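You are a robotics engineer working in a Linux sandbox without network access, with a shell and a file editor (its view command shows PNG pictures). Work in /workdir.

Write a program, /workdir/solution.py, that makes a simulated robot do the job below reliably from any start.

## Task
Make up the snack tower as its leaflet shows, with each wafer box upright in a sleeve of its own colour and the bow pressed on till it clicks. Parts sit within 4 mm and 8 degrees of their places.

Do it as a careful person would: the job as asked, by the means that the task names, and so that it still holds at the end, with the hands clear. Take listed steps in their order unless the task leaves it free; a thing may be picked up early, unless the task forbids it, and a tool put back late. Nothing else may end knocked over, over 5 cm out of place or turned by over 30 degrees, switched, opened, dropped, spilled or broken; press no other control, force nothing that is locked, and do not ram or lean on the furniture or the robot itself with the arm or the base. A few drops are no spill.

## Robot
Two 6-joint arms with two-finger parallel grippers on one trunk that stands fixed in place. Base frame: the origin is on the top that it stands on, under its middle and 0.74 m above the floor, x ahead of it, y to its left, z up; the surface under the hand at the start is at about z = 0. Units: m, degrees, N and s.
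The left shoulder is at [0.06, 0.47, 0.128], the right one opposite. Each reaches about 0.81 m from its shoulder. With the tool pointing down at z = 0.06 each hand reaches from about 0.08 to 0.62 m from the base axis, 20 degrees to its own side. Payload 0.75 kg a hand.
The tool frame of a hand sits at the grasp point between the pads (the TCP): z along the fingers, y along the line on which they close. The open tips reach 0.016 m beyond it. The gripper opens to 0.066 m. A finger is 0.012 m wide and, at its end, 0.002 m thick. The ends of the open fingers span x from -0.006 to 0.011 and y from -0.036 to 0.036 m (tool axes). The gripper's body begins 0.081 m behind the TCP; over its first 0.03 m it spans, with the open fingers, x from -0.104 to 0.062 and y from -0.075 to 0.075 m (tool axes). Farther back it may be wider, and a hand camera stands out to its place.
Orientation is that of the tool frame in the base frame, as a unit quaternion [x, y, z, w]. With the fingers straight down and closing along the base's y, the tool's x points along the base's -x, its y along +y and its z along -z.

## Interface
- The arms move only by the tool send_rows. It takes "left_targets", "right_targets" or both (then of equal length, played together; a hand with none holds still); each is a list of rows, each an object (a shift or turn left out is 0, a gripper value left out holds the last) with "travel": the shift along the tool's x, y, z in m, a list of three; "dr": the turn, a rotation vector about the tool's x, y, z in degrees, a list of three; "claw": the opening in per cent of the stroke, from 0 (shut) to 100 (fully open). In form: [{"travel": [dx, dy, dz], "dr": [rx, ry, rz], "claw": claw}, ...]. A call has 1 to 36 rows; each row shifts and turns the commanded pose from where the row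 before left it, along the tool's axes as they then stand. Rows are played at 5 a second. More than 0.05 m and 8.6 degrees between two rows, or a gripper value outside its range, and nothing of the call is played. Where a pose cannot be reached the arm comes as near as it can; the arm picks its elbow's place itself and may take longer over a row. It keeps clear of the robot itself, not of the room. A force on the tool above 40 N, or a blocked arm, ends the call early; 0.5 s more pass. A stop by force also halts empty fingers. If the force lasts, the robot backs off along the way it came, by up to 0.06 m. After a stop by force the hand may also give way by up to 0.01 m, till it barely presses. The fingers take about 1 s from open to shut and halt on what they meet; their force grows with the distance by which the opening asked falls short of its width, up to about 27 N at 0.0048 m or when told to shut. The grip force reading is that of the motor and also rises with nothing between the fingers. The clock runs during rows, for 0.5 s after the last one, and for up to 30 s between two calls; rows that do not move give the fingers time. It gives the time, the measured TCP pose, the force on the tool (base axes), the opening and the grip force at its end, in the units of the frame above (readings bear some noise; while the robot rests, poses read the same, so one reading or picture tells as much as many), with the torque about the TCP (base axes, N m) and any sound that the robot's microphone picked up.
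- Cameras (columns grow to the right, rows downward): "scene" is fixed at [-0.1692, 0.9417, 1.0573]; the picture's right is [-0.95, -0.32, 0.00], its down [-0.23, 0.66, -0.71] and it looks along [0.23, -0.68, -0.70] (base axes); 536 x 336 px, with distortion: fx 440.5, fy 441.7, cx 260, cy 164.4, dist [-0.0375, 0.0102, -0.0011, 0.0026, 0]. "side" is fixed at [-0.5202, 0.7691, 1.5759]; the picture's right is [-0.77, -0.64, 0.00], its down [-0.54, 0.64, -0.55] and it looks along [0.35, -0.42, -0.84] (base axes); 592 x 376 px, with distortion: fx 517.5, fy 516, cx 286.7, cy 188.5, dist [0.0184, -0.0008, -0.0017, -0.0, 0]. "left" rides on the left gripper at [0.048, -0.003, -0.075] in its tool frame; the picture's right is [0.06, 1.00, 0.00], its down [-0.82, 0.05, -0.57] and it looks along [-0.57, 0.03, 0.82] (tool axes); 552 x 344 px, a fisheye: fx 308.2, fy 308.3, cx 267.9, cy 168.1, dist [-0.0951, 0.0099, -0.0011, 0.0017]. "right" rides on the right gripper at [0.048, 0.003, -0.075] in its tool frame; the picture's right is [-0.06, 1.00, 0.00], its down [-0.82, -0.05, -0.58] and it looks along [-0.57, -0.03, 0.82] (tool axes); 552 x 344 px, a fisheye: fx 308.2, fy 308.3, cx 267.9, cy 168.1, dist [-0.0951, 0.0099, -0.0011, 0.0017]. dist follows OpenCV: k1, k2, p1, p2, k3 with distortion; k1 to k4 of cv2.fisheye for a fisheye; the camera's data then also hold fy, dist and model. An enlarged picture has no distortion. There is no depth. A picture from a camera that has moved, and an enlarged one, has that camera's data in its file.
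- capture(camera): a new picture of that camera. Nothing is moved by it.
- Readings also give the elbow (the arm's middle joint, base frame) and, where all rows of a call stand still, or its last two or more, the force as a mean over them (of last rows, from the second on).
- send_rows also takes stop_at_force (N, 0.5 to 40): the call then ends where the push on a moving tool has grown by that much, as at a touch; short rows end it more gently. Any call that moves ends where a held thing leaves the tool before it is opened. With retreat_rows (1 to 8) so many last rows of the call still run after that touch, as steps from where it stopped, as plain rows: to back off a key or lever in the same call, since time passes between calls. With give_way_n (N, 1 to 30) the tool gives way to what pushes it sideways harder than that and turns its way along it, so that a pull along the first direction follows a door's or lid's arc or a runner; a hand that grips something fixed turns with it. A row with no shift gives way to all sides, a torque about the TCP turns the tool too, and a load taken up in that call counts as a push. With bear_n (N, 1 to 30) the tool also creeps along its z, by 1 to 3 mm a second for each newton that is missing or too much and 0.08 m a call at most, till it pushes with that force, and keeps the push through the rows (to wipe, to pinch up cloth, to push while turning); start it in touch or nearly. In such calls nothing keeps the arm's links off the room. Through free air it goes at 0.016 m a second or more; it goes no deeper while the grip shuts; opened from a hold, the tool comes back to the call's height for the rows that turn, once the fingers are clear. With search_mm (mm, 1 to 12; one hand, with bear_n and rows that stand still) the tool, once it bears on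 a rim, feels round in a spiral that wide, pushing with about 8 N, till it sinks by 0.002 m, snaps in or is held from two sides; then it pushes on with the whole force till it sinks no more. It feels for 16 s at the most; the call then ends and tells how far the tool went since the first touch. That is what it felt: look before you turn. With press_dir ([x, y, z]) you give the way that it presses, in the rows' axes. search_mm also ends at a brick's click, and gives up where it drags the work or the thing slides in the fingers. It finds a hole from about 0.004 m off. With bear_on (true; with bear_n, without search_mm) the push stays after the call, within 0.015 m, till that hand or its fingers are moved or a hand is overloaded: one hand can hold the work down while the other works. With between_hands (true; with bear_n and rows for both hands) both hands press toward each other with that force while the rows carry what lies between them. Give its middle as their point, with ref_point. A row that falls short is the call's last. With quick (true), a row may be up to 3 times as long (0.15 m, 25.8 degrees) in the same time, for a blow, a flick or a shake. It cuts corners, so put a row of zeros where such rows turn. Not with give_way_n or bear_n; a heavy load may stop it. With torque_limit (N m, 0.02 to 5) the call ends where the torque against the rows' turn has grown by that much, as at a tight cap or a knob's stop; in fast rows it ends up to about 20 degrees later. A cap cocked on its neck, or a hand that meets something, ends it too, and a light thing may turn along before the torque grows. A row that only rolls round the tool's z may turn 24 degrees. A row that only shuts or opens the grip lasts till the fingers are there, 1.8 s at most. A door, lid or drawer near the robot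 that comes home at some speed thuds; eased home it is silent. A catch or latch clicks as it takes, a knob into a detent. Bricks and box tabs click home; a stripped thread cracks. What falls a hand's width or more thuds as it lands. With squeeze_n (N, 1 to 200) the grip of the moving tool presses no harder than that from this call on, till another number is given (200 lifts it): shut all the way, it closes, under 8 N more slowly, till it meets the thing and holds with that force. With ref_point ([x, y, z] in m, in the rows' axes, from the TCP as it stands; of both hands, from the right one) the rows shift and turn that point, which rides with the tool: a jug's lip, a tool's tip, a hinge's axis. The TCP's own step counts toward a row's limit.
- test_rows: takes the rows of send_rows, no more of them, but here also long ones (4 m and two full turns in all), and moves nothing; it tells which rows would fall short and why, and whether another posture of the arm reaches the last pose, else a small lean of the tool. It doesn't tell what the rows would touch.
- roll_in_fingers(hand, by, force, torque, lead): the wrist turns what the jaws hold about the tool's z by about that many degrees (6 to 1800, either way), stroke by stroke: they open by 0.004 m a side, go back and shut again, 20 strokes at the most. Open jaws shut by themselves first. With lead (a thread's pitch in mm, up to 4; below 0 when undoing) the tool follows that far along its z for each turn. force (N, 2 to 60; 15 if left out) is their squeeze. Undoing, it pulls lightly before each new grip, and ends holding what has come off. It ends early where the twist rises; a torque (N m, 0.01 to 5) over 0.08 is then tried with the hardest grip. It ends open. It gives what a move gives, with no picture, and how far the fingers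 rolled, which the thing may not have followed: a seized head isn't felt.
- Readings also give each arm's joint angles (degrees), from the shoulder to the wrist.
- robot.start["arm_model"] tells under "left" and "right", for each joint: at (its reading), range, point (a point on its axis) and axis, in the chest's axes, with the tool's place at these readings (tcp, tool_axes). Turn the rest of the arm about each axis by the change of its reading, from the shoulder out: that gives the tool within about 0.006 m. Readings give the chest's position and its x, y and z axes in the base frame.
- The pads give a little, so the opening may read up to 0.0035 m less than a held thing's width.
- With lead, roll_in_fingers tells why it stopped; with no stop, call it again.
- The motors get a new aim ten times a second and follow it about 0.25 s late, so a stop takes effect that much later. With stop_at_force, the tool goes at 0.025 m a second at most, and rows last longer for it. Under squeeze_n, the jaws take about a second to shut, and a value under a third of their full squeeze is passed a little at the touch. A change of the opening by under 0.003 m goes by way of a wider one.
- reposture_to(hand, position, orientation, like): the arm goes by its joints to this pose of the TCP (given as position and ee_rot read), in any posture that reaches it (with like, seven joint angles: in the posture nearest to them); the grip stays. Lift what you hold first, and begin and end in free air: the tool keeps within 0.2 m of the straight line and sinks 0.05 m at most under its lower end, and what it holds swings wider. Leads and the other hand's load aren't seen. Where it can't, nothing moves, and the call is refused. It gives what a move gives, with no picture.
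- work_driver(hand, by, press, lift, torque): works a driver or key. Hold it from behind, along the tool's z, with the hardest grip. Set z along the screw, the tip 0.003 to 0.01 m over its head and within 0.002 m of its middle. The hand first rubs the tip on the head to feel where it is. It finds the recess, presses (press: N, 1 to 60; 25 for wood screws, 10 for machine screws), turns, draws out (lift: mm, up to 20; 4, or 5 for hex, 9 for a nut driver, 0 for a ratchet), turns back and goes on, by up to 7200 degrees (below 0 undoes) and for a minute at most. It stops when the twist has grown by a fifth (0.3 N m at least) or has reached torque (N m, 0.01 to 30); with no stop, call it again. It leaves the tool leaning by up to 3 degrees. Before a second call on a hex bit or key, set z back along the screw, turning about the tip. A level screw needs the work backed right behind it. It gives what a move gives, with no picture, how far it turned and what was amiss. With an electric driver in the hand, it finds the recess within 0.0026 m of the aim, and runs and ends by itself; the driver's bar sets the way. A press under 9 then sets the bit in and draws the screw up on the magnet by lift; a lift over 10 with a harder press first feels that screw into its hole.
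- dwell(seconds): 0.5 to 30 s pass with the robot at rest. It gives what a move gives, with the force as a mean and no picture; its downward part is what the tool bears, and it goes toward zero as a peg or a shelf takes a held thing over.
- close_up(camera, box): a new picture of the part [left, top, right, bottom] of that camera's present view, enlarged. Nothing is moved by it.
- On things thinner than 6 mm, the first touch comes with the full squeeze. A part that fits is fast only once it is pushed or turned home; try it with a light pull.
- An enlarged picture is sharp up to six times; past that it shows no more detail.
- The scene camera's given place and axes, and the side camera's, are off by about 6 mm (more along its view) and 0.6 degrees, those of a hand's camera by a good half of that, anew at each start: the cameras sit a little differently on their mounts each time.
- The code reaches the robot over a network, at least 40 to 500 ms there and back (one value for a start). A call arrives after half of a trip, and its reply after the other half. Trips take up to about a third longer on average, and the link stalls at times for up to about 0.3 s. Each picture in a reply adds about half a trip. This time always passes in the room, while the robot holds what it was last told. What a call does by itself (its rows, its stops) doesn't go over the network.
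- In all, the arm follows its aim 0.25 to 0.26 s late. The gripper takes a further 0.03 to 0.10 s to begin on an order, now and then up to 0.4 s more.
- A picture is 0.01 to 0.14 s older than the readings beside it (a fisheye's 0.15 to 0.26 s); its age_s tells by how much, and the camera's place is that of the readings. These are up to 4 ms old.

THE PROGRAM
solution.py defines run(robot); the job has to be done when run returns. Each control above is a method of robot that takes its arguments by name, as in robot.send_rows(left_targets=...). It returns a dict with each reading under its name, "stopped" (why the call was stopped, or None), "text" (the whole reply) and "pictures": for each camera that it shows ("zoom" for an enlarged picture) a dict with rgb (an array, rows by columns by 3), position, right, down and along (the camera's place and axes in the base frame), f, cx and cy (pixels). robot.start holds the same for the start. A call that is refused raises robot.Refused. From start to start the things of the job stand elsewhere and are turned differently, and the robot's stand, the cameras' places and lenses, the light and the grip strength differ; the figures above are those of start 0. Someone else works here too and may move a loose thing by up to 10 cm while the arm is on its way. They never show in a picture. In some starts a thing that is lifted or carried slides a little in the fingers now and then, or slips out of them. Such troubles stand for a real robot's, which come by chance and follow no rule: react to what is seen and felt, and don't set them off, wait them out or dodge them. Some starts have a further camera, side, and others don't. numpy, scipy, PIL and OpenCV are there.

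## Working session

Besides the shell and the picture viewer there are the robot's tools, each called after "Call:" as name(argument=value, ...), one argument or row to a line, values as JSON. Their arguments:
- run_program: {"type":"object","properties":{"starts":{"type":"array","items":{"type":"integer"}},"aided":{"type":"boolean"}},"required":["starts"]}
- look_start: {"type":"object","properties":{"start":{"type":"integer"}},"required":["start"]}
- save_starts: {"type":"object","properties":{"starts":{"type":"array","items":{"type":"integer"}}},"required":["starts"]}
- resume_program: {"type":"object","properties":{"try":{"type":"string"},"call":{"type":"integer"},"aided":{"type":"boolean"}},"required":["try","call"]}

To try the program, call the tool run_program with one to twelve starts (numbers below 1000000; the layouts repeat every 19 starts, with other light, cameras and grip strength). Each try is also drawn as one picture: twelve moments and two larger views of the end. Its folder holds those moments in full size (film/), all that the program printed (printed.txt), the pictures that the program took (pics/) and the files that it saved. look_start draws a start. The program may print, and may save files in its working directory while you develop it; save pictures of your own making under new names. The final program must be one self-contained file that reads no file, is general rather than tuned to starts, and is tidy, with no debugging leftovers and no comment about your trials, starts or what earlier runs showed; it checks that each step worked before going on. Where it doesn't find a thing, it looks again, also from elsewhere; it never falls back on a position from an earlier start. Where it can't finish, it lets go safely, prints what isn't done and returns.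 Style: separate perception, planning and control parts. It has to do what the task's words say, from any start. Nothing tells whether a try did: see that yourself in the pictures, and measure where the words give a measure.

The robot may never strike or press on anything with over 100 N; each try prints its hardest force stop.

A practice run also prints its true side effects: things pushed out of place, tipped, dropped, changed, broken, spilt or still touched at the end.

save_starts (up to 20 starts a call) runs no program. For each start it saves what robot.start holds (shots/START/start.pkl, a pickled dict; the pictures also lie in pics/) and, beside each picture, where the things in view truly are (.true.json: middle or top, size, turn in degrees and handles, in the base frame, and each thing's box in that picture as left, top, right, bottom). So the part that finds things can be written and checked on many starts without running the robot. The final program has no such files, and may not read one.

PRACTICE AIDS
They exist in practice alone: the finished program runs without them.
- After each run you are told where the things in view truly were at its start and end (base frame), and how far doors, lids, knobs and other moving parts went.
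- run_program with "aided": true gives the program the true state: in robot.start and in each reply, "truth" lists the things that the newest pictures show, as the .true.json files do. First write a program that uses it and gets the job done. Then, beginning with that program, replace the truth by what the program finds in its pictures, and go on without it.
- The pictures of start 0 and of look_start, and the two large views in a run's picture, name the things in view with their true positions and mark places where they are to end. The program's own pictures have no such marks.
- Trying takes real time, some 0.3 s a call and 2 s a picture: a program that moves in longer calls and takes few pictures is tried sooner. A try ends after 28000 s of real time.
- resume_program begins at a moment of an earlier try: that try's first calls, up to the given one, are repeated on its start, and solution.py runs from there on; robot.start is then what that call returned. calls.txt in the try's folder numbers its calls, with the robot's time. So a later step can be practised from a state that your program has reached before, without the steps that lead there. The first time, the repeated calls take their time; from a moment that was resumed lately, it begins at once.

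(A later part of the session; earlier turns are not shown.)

```bash
cd /workdir; ls; wc -l src/*; cat src/j_job.py
```

```text
__pycache__
a.txt
a1.py
a2.py
a3.py
a4.py
a5.py
a6.py
a7.py
b.txt
bow_side.pkl
build.sh
cal.pkl
calib_tower.py
cols.py
data.py
dev.py
devlib.py
dump.py
e1.py
e2.py
ed.py
eng.py
errm.py
exp
fingerfit.py
found.pkl
held.pkl
ins_stats.py
low.pkl
mk_held.py
mk_routes.py
mon.sh
mon.txt
pics
routes.pkl
runs
seat_poses.pkl
shots
sight.pkl
solution.py
src
src_020
src_021
src_027
src_028
start0
stats.py
t1.py
t2.py
t3.py
t_ab.py
t_ab2.py
t_ab3.py
t_ab4.py
t_aim.py
t_b.py
t_body.py
t_bow.py
t_cal.py
t_cal2.py
t_cal3.py
t_col.py
t_ctl.py
t_dims.py
t_find.py
t_low.py
t_open.py
t_plan.py
t_poses.py
t_route.py
t_side.py
t_side2.py
t_stock.py
t_sync.py
t_tier.py
t_track.py
tower_fits.pkl
v
vis.py
   125 src/a_geometry.py
   180 src/b_kit.py
   110 src/c_robot.py
   278 src/d_vision.py
   117 src/e_calibration.py
   233 src/f_finding.py
   424 src/g_planning.py
   165 src/h_arm.py
   183 src/i_world.py
   472 src/j_job.py
  2287 total


# ======================================================================
# Control: the steps of the job
# ======================================================================

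# Poses from which the left camera first looks over its half of the table: x, y, z, yaw and tilt. The right mirrors them.
FIRST_LOOKS = [(0.22, 0.17, 0.28, -75, 5), (0.14, 0.14, 0.3, 150, 15), (0.38, 0.14, 0.3, 60, 15), (0.08, 0.2, 0.3, 30, 15),
               (0.08, 0.26, 0.3, 0, 30), (0.14, 0.38, 0.3, -90, 0), (0.44, 0.38, 0.3, -90, 15), (0.44, 0.38, 0.3, 150, 30)]
# Views of the tower base for calibration: elevation, azimuth off the shoulder's direction, and roll.
CALIBRATION = [(70, 0, 80), (62, -55, 0), (55, 0, 0), (62, 55, 0), (70, 0, -80), (76, 0, -150)]
SQUEEZE = {GREEN_BOX: 12, ORANGE_BOX: 12, TUBE: 18, TIER: 20, BOW: 22}
# The successive tries at a seat: a sideways shift in mm, and whether the other camera looks on from the side.
TRIES = [(0, 0, False)] * 3 + [(0, 0, True), (1.2, 0, False), (-1.2, 0, False), (0, 1.2, False), (0, -1.2, False),
                               (0, 0, True), (0, 0, False)]
# How many troubles in a row end the job, and how much costlier a grip counts after one.
PATIENCE, DISTRUST = 5, 0.6
# Shut fingers that open less than this hold nothing.
EMPTY = 0.004
JUST_GRIPPED = np.r_[0.003, 0.0007, 0.003, np.radians([0.7, 1.5, 0.7])]
CARRIED = np.r_[0.002, 0.0002, 0.004, np.radians([0.2, 1, 0.2])]


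class Load:
    """A part in the fingers: its shape in the tool's axes as planned, and how it has shifted from there."""

    def __init__(self, move, tool):
        self.kind, self.origin, self.planned = move.thing.shape, move.start, move.grip
        self.shape = self.kind.moved(inverse(move.grip.tool))
        step = step_between(np.eye(4), inverse(tool) @ move.start @ move.grip.tool)
        self.slip, self.set_downs = nudged(np.eye(4), step * [1, 0, 1, 0, 1, 0]), 0

    @property
    def swung(self):
        return norm(rot_log(self.slip[:3, :3])) > 8 * DEG

    @property
    def grip(self):
        return replace(self.planned, tool=self.planned.tool @ inverse(self.slip))

    @property
    def points(self):
        return apply(self.slip, np.concatenate([self.shape.corners, self.shape.points]))

    @property
    def foot(self):
        return apply(inverse(self.grip.tool), UP * self.kind.bottom)

    def thing(self, tool):
        return Thing(self.kind, tool @ inverse(self.grip.tool))


def holds(arm, grip):
    return -0.006 < arm.opening - grip.width < 0.004


class Job:
    def __init__(self, robot):
        self.world = World()
        sounds = set()
        self.arms = {side: Arm(robot, side, sounds) for side in SIDES}
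        self.parked, self.look_due, self.checked = set(), True, False
        self.unsure, self.leads = self.world.unsure, np.empty((0, 3))

    # ---- Moving about

    def other(self, arm):
        return next(other for other in self.arms.values() if other is not arm)

    def room(self, arm):
        other = self.other(arm)
        carried = other.load.thing(other.tool).solids if other.load else []
        return Room(solids_of(self.world.things) + self.unsure + other.solids + carried)

    def gets_to(self, arm, goal):
        """Takes the arm to a tool pose if there is a free way; a hand that is down among things first rises."""
        room, load = self.room(arm), arm.load.points if arm.load else None
        self.parked.discard(arm.side)
        if room.clearance(arm.side, arm.joints, arm.opening, load) < -0.002 and arm.tool[2, 3] < 0.24:
            arm.rise(0.04)
        path = route(arm.side, arm.joints, goal, room, arm.opening, load)
        if path:
            arm.follow(path)
        return bool(path)

    def go(self, arm, goal):
        if not self.gets_to(arm, goal):
            raise Trouble(f"the {arm.side} arm finds no free way")

    def park(self, arm):
        if arm.side not in self.parked:
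            self.go(arm, resting_place(arm.side))
            self.parked.add(arm.side)

    def clear_hands(self):
        """Sets down what is still held, and brings both hands open to their resting places."""
        for arm in sorted(self.arms.values(), key=lambda arm: arm.load is not None):
            if arm.load and arm.opening > EMPTY:
                self.set_aside(arm)
            arm.load = None
            self.park(arm)
            arm.synchronise()
            arm.set_fingers(STROKE)

    def shots_from(self, arm, poses):
        """A shot from each of the poses that the arm can get to."""
        shots = []
        for T in poses:
            q = joints_for(arm.side, T)
            if within_limits(q) and self.room(arm).clearance(arm.side, q, arm.opening) > 0.015 and self.gets_to(arm, T):
                shots.append(arm.shoot())
        return shots

    def views_of(self, arm, groups, distances, elevations):
        """Moves the arm's camera round some groups of points, and yields a view from each of up to four places."""
        arm.set_fingers(STROKE)
        eyes = []
        for _ in range(4):
            poses = viewpoints(arm.eye, arm.joints, groups, self.room(arm), distances, elevations, eyes)
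            if not any(self.gets_to(arm, T) for T in itertools.islice(poses, 0, 30, 3)):
                raise Trouble(f"the {arm.side} camera finds no place to look from")
            eyes.append(apply(arm.tool, arm.eye.mount[:3, 3]))
            yield arm.look()

    # ---- Looking over the table

    def look_over_table(self):
        """Finds the tower and the loose parts; where some are missing, it looks once more from other places."""
        self.clear_hands()
        self.unsure = self.world.unsure
        try:
            views = self.survey() if self.world.board else self.first_survey()
            self.world.take_stock(views)
            self.leads = self.world.leads(views)
            if any(map(self.world.missing, GRIPS)):
                views = views[::2] + self.survey()
                self.world.take_stock(views)
                self.leads = self.world.leads(views)
        finally:
            self.unsure = [] if self.world.board else self.world.unsure

    def first_survey(self):
        """Calibrates both arms on the tower base, and gives views of the whole table."""
        near, wide = {}, {}
        for side, arm in self.arms.items():
            mirror, wander = SIDES[side], RANDOM.normal(size=5) * [0.01, 0.01, 0, 4, 2]
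            first, *rest = [pose([x, y * mirror, z], pointing_down(yaw * mirror * DEG, tilt * DEG))
                            for x, y, z, yaw, tilt in FIRST_LOOKS + wander]
            self.go(arm, first)
            near[side] = [arm.shoot()]
            arm.eye.gains = white_balance([near[side][0].picture])
            target = search_base(arm.eye.view(near[side][0]))[:3, 3] + UP * 0.03
            facing = heading(target - shoulder(side))
            near[side] += self.shots_from(arm, [
                sighting_pose(arm.eye.mount, target, 0.29, elevation, facing + azimuth * mirror, roll * mirror)
                for elevation, azimuth, roll in np.radians(CALIBRATION)])
            wide[side] = self.shots_from(arm, rest)
            self.park(arm)
        base = calibrate({side: arm.eye for side, arm in self.arms.items()}, near)
        views = [arm.eye.view(shot) for side, arm in self.arms.items() for shot in near[side][::2] + wide[side]]
        self.world.base.pose = peg_turn(base, nearest_views(views, base[:3, 3] + UP * POST_TOP))
        return views

    def survey(self):
        """Views that cover the table anew, above all the tower and the places where parts are or may be."""
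        table = grid(np.arange(-0.1, 0.61, 0.04), np.arange(-0.52, 0.53, 0.04), [0.02])
        marked = np.array([*self.leads, *(thing.middle for thing in self.world.tower + self.world.loose)])
        points, need = np.concatenate([table, marked]), np.r_[np.ones(len(table)), np.full(len(marked), 12.0)]
        need[len(table):len(table) + len(self.leads)] = 60
        views = []
        for side, arm in self.arms.items():
            own = need * np.where(points[:, 1] * SIDES[side] > -0.1, 1, 0.1)
            views.append(arm.look())
            for _ in range(8):
                T, shown = outlook(arm.eye, arm.joints, points, own, self.room(arm))
                views += map(arm.eye.view, self.shots_from(arm, [] if T is None else [T]))
                own, need = own * (1 - 0.6 * shown), need * (1 - 0.4 * shown)
            self.park(arm)
        return views

    def inspect(self, thing):
        """Looks at a lying part from close by, for its exact pose and for which end is up."""
        arm = min(self.arms.values(), key=lambda arm: norm(thing.middle - shoulder(arm.side)))
        self.park(self.other(arm))
        top = apply(thing.pose, thing.shape.points)
        views, balance = [], 0.0
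        for view in self.views_of(arm, [top[top[:, 2] > thing.middle[2]] + UP * 0.012], (0.17, 0.21, 0.25), (50, 65)):
            views.append(view)
            if len(views) > 1:
                seen = confirm(thing, views, self.world.things)
                if seen is None:
                    raise Trouble(f"the {thing.shape.name} does not show where it was")
                thing.pose = self.world.grounded(seen).pose
                balance = 1.0 if thing.shape is BOW else print_balance(seen, views)
                if abs(balance) > 0.25:
                    break
        thing.pose, thing.inspected = thing.pose @ pose(R=rot_x(np.pi * (balance < 0))), True

    # ---- Taking and putting down

    def reach_for(self, arm, move):
        """Checks from above that the thing is still there, and brings the fingers to it. False if it needs a new plan."""
        thing, grip = move.thing, move.grip
        self.park(self.other(arm))
        if arm.opening > grip.opening:
            arm.set_fingers(grip.opening)
        self.go(arm, raised(arm.side, move.start @ grip.tool, (move.start @ grip.tool)[2, 3] + 0.05))
        arm.synchronise()
        if arm.opening < grip.opening - 0.002:
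            arm.set_fingers(grip.opening)
        seen = confirm(replace(thing, pose=move.start), [arm.look()], [t for t in self.world.things if t is not thing])
        if seen is None:
            raise Trouble(f"the {thing.shape.name} does not show where it was")
        change = step_between(move.start, seen.pose)
        thing.pose, move.start = self.world.grounded(seen).pose, seen.pose
        if norm(change[:3]) > 0.01 or norm(change[3:]) > 15 * DEG:
            return False
        goal = seen.pose @ grip.tool
        arm.settle(shifted(goal, UP * 0.028), PAD, 0.002)
        if arm.lower(goal, 0.01) > 0.006:
            arm.rise(0.04)
            raise Hindrance(f"the fingers were held up above the {thing.shape.name}")
        arm.settle(goal, PAD, 0.0015, tries=2)
        return True

    def push(self, arm, move):
        shift = (move.goal - move.start)[:3, 3] * [1, 1, 0]
        arm.follow(straight(arm.side, arm.tool, shifted(arm.tool, shift + 0.01 * unit(shift)), 0.005), free=False)
        arm.rise(0.045)
        move.thing.pose, move.thing.inspected = move.goal, False

    def take(self, arm, move):
        thing, grip = move.thing, move.grip
        arm.set_fingers(0, squeeze_n=SQUEEZE[thing.shape])
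        if not holds(arm, grip):
            self.let_go(arm, grip)
            raise Trouble(f"the fingers did not close on the {thing.shape.name}")
        self.world.loose.remove(thing)
        arm.load = Load(move, arm.tool)
        arm.rise(0.03)
        self.gauge(arm, arm.look(), JUST_GRIPPED)

    def let_go(self, arm, grip):
        arm.load = None
        arm.set_fingers(max(grip.release, arm.opening + 0.008))
        arm.rise(0.045)

    def gauge(self, arm, view, spread=CARRIED):
        """Measures with the arm's own camera how the part sits in its fingers."""
        load, inward = arm.load, inverse(view.tool)
        if not holds(arm, load.grip):
            raise Trouble(f"the {load.kind.name} has slipped")
        around_it = [solid.moved(inward) for solid in solids_of(self.world.things)]
        fit = find_held(load.shape, load.slip, [view.moved(inward)], around_it, spread)
        if fit.quality > 0.3:
            load.slip = fit.pose
        elif fit.samples > 12 and open_match(load.thing(view.tool), [view], self.world.things) < 0:
            raise Trouble(f"the {load.kind.name} does not show in the fingers")

    def setting_pose(self, arm, place):
        """The tool pose that sets the held part at a place; it makes up for a slip as far as there is room."""
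        planned, room = place @ arm.load.planned.tool, self.room(arm)
        poses = (nudged(planned, share * step_between(planned, place @ arm.load.grip.tool)) for share in (1, 0.7, 0.4))
        return next((T for T in poses if room.admits(arm.side, T, arm.opening)), planned)

    def put_down(self, arm, place, careful=True):
        """Sets the held part on the ground at a pose."""
        load, ground = arm.load, apply(place, arm.load.kind.corners)[:, 2].min()

        def hovering(height):
            tool = self.setting_pose(arm, place)
            return shifted(tool, UP * (height + max(0, ground - apply(tool, load.points)[:, 2].min())))

        self.go(arm, hovering(0.025))
        if careful:
            self.gauge(arm, arm.look())
        arm.settle(hovering(0.012), tolerance=0.002)
        arm.lower(self.setting_pose(arm, place), 0.004, beyond=0.002 if careful else 0.008)
        self.let_go(arm, load.grip)
        self.world.loose.append(Thing(load.kind, place, inspected=True))

    def set_aside(self, arm):
        """Puts a part that could not be fitted back where it was; each further try is at another free spot."""
        load, world = arm.load, self.world
        places = places_to_set_down(arm.side, load.thing(arm.tool), load.grip, load.origin, world.things, world.ground)
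        load.set_downs += 1
        self.put_down(arm, [load.origin, *itertools.islice(places, load.set_downs)][-1], careful=False)

    # ---- Fitting a part to the tower

    def sight(self, arm, seat, from_side=False):
        """Measures the held part and its host: with the arm's own camera where that shows both."""
        view = arm.look()
        held = arm.load.thing(arm.tool)
        seen = seat.shape not in (TIER, BOW) and self.world.follow_host(seat.host, view, held.solids)
        self.gauge(arm, view)
        if from_side or arm.load.swung or not seen:
            self.sight_from_side(arm, seat)

    def sight_from_side(self, arm, seat):
        """Measures the held part against its host with the other arm's camera, from two sides."""
        load, host, views, inward = arm.load, seat.host, [], inverse(arm.tool)
        held, foot = load.thing(arm.tool), load.foot
        points = apply(held.pose, held.shape.corners)
        groups = [points[points[:, 2] < points[:, 2].min() + 0.026], apply(host.pose, host.shape.points[::2])]
        for view in self.views_of(self.other(arm), groups, (0.17, 0.21, 0.25, 0.29), (18, 28, 38)):
            seen = self.world.sight_host(host, view, held.solids + arm.solids)
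            if seen is not None:
                views.append(view.moved(inward @ host.pose @ inverse(seen)))
            if len(views) == 2:
                break
        around_it = [solid.moved(inward) for solid in solids_of(self.world.tower)]
        fit = find_held(load.shape, load.slip, views, around_it, doubt(0.003, 2))
        if fit.quality < 0.3:
            raise Trouble(f"the {host.shape.name} and the {load.kind.name} do not show from the side")
        if load.kind is BOW:
            fit = max(find_stem(load.planned.tool, fit.pose, load.slip, views, around_it), replace(fit, quality=0.35),
                      key=lambda fit: fit.quality)
        load.slip = fit.pose
        miss = load.foot - foot
        load.slip = shifted(load.slip, -miss)
        self.world.shift_tower(host, shifted(host.pose, -arm.tool[:3, :3] @ miss))

    def insert(self, arm, seat, local):
        """Lowers the held part into its seat; a part that is held up is lifted, measured again and tried anew."""
        load, height = arm.load, seat.depth + HOVER

        def seating():
            return seat.host.pose @ local @ load.grip.tool

        if seat.shape not in (TIER, BOW):
            self.go(arm, raised(arm.side, seating(), self.world.tower_top + 0.015 + load.foot[2]))
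            self.sight(arm, seat)
        self.go(arm, shifted(seating(), UP * height))
        for x, y, from_side in TRIES:
            self.sight(arm, seat, from_side)
            tool, before, opening = shifted(seating(), [x / 1000, y / 1000, 0]), arm.tool, arm.opening
            if load.swung and not self.room(arm).admits(arm.side, tool, arm.opening):
                raise Trouble(f"the {seat.shape.name} has swung too far in the fingers")
            arm.settle(shifted(tool, UP * height), load.foot, 0.0025)
            if norm((apply(before, load.foot) - apply(tool, load.foot))[:2]) > 0.007:
                continue
            left = arm.lower(tool, 0.003, beyond=0.002, tip=load.foot, rim=seat.depth)
            if seat.shape is BOW:
                on_pin = left < 0.0075 and abs(arm.opening - opening) < SLIDING
                if arm.clicked or (on_pin and self.press(arm, tool)):
                    return
            elif left < 0.006:
                self.gauge(arm, arm.look())
                if arm.tool[2, 3] - seating()[2, 3] < 0.006:
                    return
            arm.rise(seating()[2, 3] + height - arm.tool[2, 3])
        raise Trouble(f"the {seat.shape.name} does not go into its place")

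    def press(self, arm, goal):
        """Presses the held part down ever harder, and tells whether it clicked."""
        arm.lower(goal, 0.003, beyond=0.018, lag=0.018)
        arm.relax()
        return arm.clicked

    def check_seated(self, arm, seat, local):
        view, world = arm.look(), self.world
        if seat.shape is not TIER:
            world.follow_host(seat.host, view, seat.shape.at(seat.pose))
        fit = fit_edges(shape_edges(seat.shape, solids_of(world.tower)), seat.host.pose @ local, [view], doubt(0.003, 3))
        if fit.quality < 0.3 or not world.accept(seat, fit.pose):
            raise Trouble(f"the {seat.shape.name} does not sit in its place")

    def fit(self, arm, move, seat):
        local = inverse(seat.host.pose) @ move.goal
        self.insert(arm, seat, local)
        seat.filled = seat.shape is BOW
        self.let_go(arm, move.grip)
        self.park(self.other(arm))
        if not seat.filled:
            self.check_seated(arm, seat, local)

    def carry_out(self, move, seat):
        arm = self.arms[move.side]
        if not self.reach_for(arm, move):
            return
        if not move.grip.width:
            self.push(arm, move)
            return
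        self.take(arm, move)
        if seat:
            self.fit(arm, move, seat)
        else:
            self.put_down(arm, move.goal)

    # ---- Deciding what to do next

    def next_move(self, seats):
        """The next move toward filling these seats, and the seat if that move ends in one."""
        world = self.world
        parts = [thing for thing in world.loose if any(seat.shape is thing.shape for seat in seats)]
        places = {shape: [seat.pose for seat in seats if seat.shape is shape] for shape in GRIPS}
        rises = seats[0].rises
        for least in (0.0, -0.003):
            moves = [plan_fitting([thing], places[thing.shape], rises, world.things, least) for thing in parts]
            if any(moves):
                move = min(filter(None, moves), key=lambda move: move.cost)
                return move, min(seats, key=lambda seat: norm((seat.pose - move.goal)[:3, 3]))
            for thing in parts:
                if thing.lying and not thing.inspected:
                    self.inspect(thing)
                move = plan_standing(thing, places[thing.shape], rises, world.things, world.ground, least)
                if thing.lying and not move:
                    move = (plan_laying(thing, world.things, world.ground, least)
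                            or plan_pushing(thing, world.things, world.ground, least))
                if move:
                    return move, None
        raise Trouble(f"no way is found to bring a {seats[0].shape.name} to its place")

    def check_tower(self):
        """Looks at the finished tower from both sides."""
        groups, views = [np.concatenate([apply(thing.pose, thing.shape.corners[::4]) for thing in self.world.tower])], []
        for arm in self.arms.values():
            views += itertools.islice(self.views_of(arm, groups, (0.3, 0.35), (35, 50)), 2)
            self.park(arm)
        self.world.review_tower(views)

    def step(self):
        """Does the next thing: a look over the table if that is due, else a move, else the last check."""
        if self.look_due:
            self.look_over_table()
            self.look_due = False
        elif self.world.open_seats:
            move, seat = self.next_move(self.world.open_seats)
            try:
                self.carry_out(move, seat)
            except Trouble:
                move.grip.cost += DISTRUST
                raise
        else:
            self.clear_hands()
            self.checked = True
            self.check_tower()
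            if self.world.open_seats:
                raise Trouble(f"a {self.world.open_seats[0].shape.name} has left its place")

    def work(self):
        """Works through the leaflet's steps, and looks over the table anew when one goes wrong."""
        troubles, steps, most = 0, 0, 0
        while troubles < PATIENCE and steps < 6 * PATIENCE and (self.world.open_seats or not self.checked):
            try:
                self.step()
            except (Trouble, ValueError) as trouble:
                print(f"Trying again: {trouble}.")
                troubles, self.look_due = troubles + 1, troubles > 1 or not isinstance(trouble, Hindrance)
            steps += 1
            if len(self.world.placed) > most:
                troubles, steps, most = 0, 0, len(self.world.placed)

    def leave(self):
        """Ends with empty hands; one that finds no way lets its part down where it is, and rises."""
        with suppress(Trouble):
            return self.clear_hands()
        for arm in self.arms.values():
            with suppress(Trouble):
                if arm.load:
                    arm.lower(shifted(arm.tool, -UP * apply(arm.tool, arm.load.points)[:, 2].min()), 0.004)
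                    self.let_go(arm, arm.load.grip)
                arm.rise(max(0.0, 0.3 - arm.tool[2, 3]))


def run(robot):
    job = Job(robot)
    job.work()
    job.leave()
    left_over = [seat.shape.name for seat in job.world.seats if not seat.filled]
    print("Not in place: " + ", ".join(left_over) + "." if left_over else "The tower is made up.")
```

```bash
cd /workdir; cat src/h_arm.py
```

```text
# ======================================================================
# Control: one arm, with its sag and the play in its joints
# ======================================================================

FRICTION = np.radians([0.25, 0.9, 0.6, 0.25, 0.25, 0.25])
AT_REST = np.radians([0.05, 0.07, 0.08, 0.15, 0.12, 0.35])
LEFT_ALONE = np.radians([0.17, 0.14, 0.14, 0.22, 0.15, 0.4])
LIFTING, STEERING = [1, 2], [3, 4]
STILL = {"travel": [0.0, 0.0, 0.0]}
# A change of the opening by this much tells that the held part slides in the fingers.
SLIDING = 0.0008
# The upward force that friction alone shows in a descent, and how much more tells of a touch.
FREE_DESCENT, TOUCH = 3.0, 5.5
# The stiffness of the stretched arm, in newtons a metre.
SOFTEST = 450


def rows_along(poses):
    """Rows that take the commanded pose through these poses."""
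    steps = [inverse(a) @ b for a, b in zip(poses, poses[1:])]
    return [{"travel": T[:3, 3].tolist(), "dr": np.degrees(rot_log(T[:3, :3])).tolist()} for T in steps]


class Arm:
    """Moves one arm. Paths are given in true joint angles; `aim` is what the robot was last told."""

    def __init__(self, robot, side, sounds):
        self.robot, self.side, self.sounds = robot, side, sounds
        self.take(robot.start)
        self.eye = HandEye(side, inverse(tool_pose(side, self.read)) @ camera_pose(robot.start["pictures"][side]))
        self.aim, self.trim, self.load = self.read, np.zeros((2, 6)), None

    def take(self, reply):
        """Keeps the readings; the TCP's position reads finer than the joint angles and refines them."""
        mirror = -SIDES[self.side]
        self.posture = [float(angle) for angle in reply[f"{self.side}_joint angles"]]
        q = np.radians(self.posture)[[0, 1, 3, 4, 5, 6]] * [mirror, 1, 1, mirror, 1, mirror]
        J, error = jacobian(self.side, q), reply[f"{self.side}_position"] - tool_pose(self.side, q)[:3, 3]
        self.read = q + J.T @ np.linalg.solve(J @ J.T + 0.1 ** 2 * np.eye(3), error)
        self.opening, self.upthrust = reply[f"{self.side}_gripper_width"], reply[f"{self.side}_ft_force"][2]
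        self.sounds.add(str(reply.get("heard")))

    @property
    def clicked(self):
        return any("snap" in sound or "click" in sound for sound in self.sounds)

    @property
    def joints(self):
        return self.read + self.eye.offsets

    @property
    def tool(self):
        return tool_pose(self.side, self.joints)

    def lead(self, q, way):
        """How far the aim must lie from the joints for them to stand at q, arriving in the given directions."""
        reach = np.hypot(*(arm_points(self.side, q)[1] - shoulder(self.side))[:2])
        sag = np.radians([0, 2.9 * reach, 0.35, 0, 0, 0])
        return way * FRICTION - sag + self.trim[0] * (1 - way) / 2 + self.trim[1] * (1 + way) / 2

    def send(self, rows, **options):
        try:
            reply = self.robot.send_rows(**{f"{self.side}_targets": rows}, **options)
        except self.robot.Refused as refusal:
            raise Trouble(f"the {self.side} arm refused a move: {refusal}") from refusal
        self.take(reply)
        if reply["stopped"]:
            self.aim = self.read
            raise Trouble(f"the {self.side} arm stopped: {reply['stopped']}")

    def aim_at(self, *stops):
        """Takes the aim through some joint angles."""
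        aims = [self.aim]
        for stop in stops:
            aims += joint_steps(self.side, aims[-1], stop, 0.048, 8.3 * DEG)
        rows = rows_along([tool_pose(self.side, aim) for aim in aims]) + [STILL] * (2 if len(aims) > 4 else 1)
        for first in range(0, len(rows), 36):
            self.send(rows[first:first + 36])
        self.aim = aims[-1]

    def follow(self, path, free=True):
        """Goes through a list of joint angles; in free air it learns from where the joints come to rest."""
        stops, last = [], self.read
        for q in np.array(path) - self.eye.offsets:
            way = np.sign(q - last) * (np.abs(q - last) > (AT_REST if free else LEFT_ALONE))
            last = np.where(way, q, last)
            stops.append(last + self.lead(last, way))
        self.aim_at(*stops)
        error = self.aim - self.read - self.lead(self.read, way)
        if free and np.abs(error).max() < 2 * DEG:
            self.trim = np.clip(self.trim + error * (0.1 * np.abs(way) + 0.35 * np.array([way < 0, way > 0])), -DEG, DEG)

    def relax(self):
        """Takes back the push on whatever the hand has met."""
        self.follow([self.joints], free=False)

    def settle(self, goal, tip=(0, 0, 0), tolerance=0.001, tries=8):
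        """Repeats small moves till a point of the tool lies over its place."""
        for attempt in range(tries):
            miss = apply(self.tool, tip) - apply(goal, tip)
            if norm(miss[:2]) < tolerance and abs(miss[2]) < 0.0025 and norm(step_between(self.tool, goal)[3:]) < DEG:
                return
            if attempt > 1 and norm(miss) > 0.01:
                self.rise(0.03)
                raise Trouble(f"the {self.side} hand is held up")
            self.follow(straight(self.side, self.tool, goal))

    def lower(self, goal, step, beyond=0.0, force=TOUCH, tip=(0, 0, 0), rim=np.inf):
        """Sinks step by step to a goal's height or so far beyond it, and gives how far above the goal it ends.

        It ends early at a click, where it pushes with that force, or where the held part slides. The wrist steers
        the tip over its place till it passes the rim, which is that high above the goal.
        """
        start, planned, opening = self.tool, self.joints, self.opening
        way = np.sign(joints_for(self.side, shifted(start, -UP * 0.015)) - planned)
        down, pauses, felt = 0.0, 0, [FREE_DESCENT]
        self.sounds.clear()
        while pauses < 9 and not self.clicked and abs(self.opening - opening) < SLIDING:
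            left, behind = self.tool[2, 3] - goal[2, 3] + beyond, self.tool[2, 3] - start[2, 3] + down
            if left < 0.001 or max(felt[-1] - max(FREE_DESCENT, np.median(felt)), SOFTEST * behind) > force:
                break
            miss = apply(goal, tip) - apply(self.tool, tip)
            above, aside = -miss[2] - rim, norm(miss[:2])
            if 0.001 < above < 0.007 and aside > (0.001 if pauses < 6 else 0.002):
                pauses += 1
            else:
                down += np.clip(left, 0.002, step)
            q = joints_for(self.side, shifted(start, -UP * down))
            aim, planned = self.aim + q - planned, q
            aim[LIFTING] = (q - self.eye.offsets + self.lead(q, way))[LIFTING]
            if above > -0.003:
                aim[STEERING] += 0.6 * np.linalg.solve(jacobian(self.side, q, tip)[:2, STEERING], miss[:2])
            self.aim_at(aim)
            felt.append(self.upthrust)
        return self.tool[2, 3] - goal[2, 3]

    def rise(self, height):
        """Goes straight up, by that height or as far as it reaches."""
        path = straight(self.side, self.tool, shifted(self.tool, UP * height), 0.008)
        self.follow([q for q in path if q[2] > LOWEST[2] - 6 * DEG] or [self.joints], free=False)

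    def set_fingers(self, opening, **options):
        self.send([{**STILL, "claw": float(100 * min(1, opening / STROKE))}, STILL], **options)

    def synchronise(self):
        """Tells the robot the aim outright, since its own drifts over many rows and is unknown after a stop."""
        T = tool_pose(self.side, self.aim)
        with suppress(self.robot.Refused):
            self.take(self.robot.reposture_to(hand=self.side, position=T[:3, 3].tolist(), like=self.posture,
                                              orientation=Rotation.from_matrix(T[:3, :3]).as_quat().tolist()))
            self.trim = np.zeros((2, 6))

    def shoot(self):
        reply = self.robot.capture(camera=self.side)
        self.sounds.add(str(reply.get("heard")))
        return Shot(reply["pictures"][self.side], self.read, self.opening)

    def look(self):
        return self.eye.view(self.shoot())

    @property
    def solids(self):
        return arm_solids(self.side, self.joints, self.opening)
```

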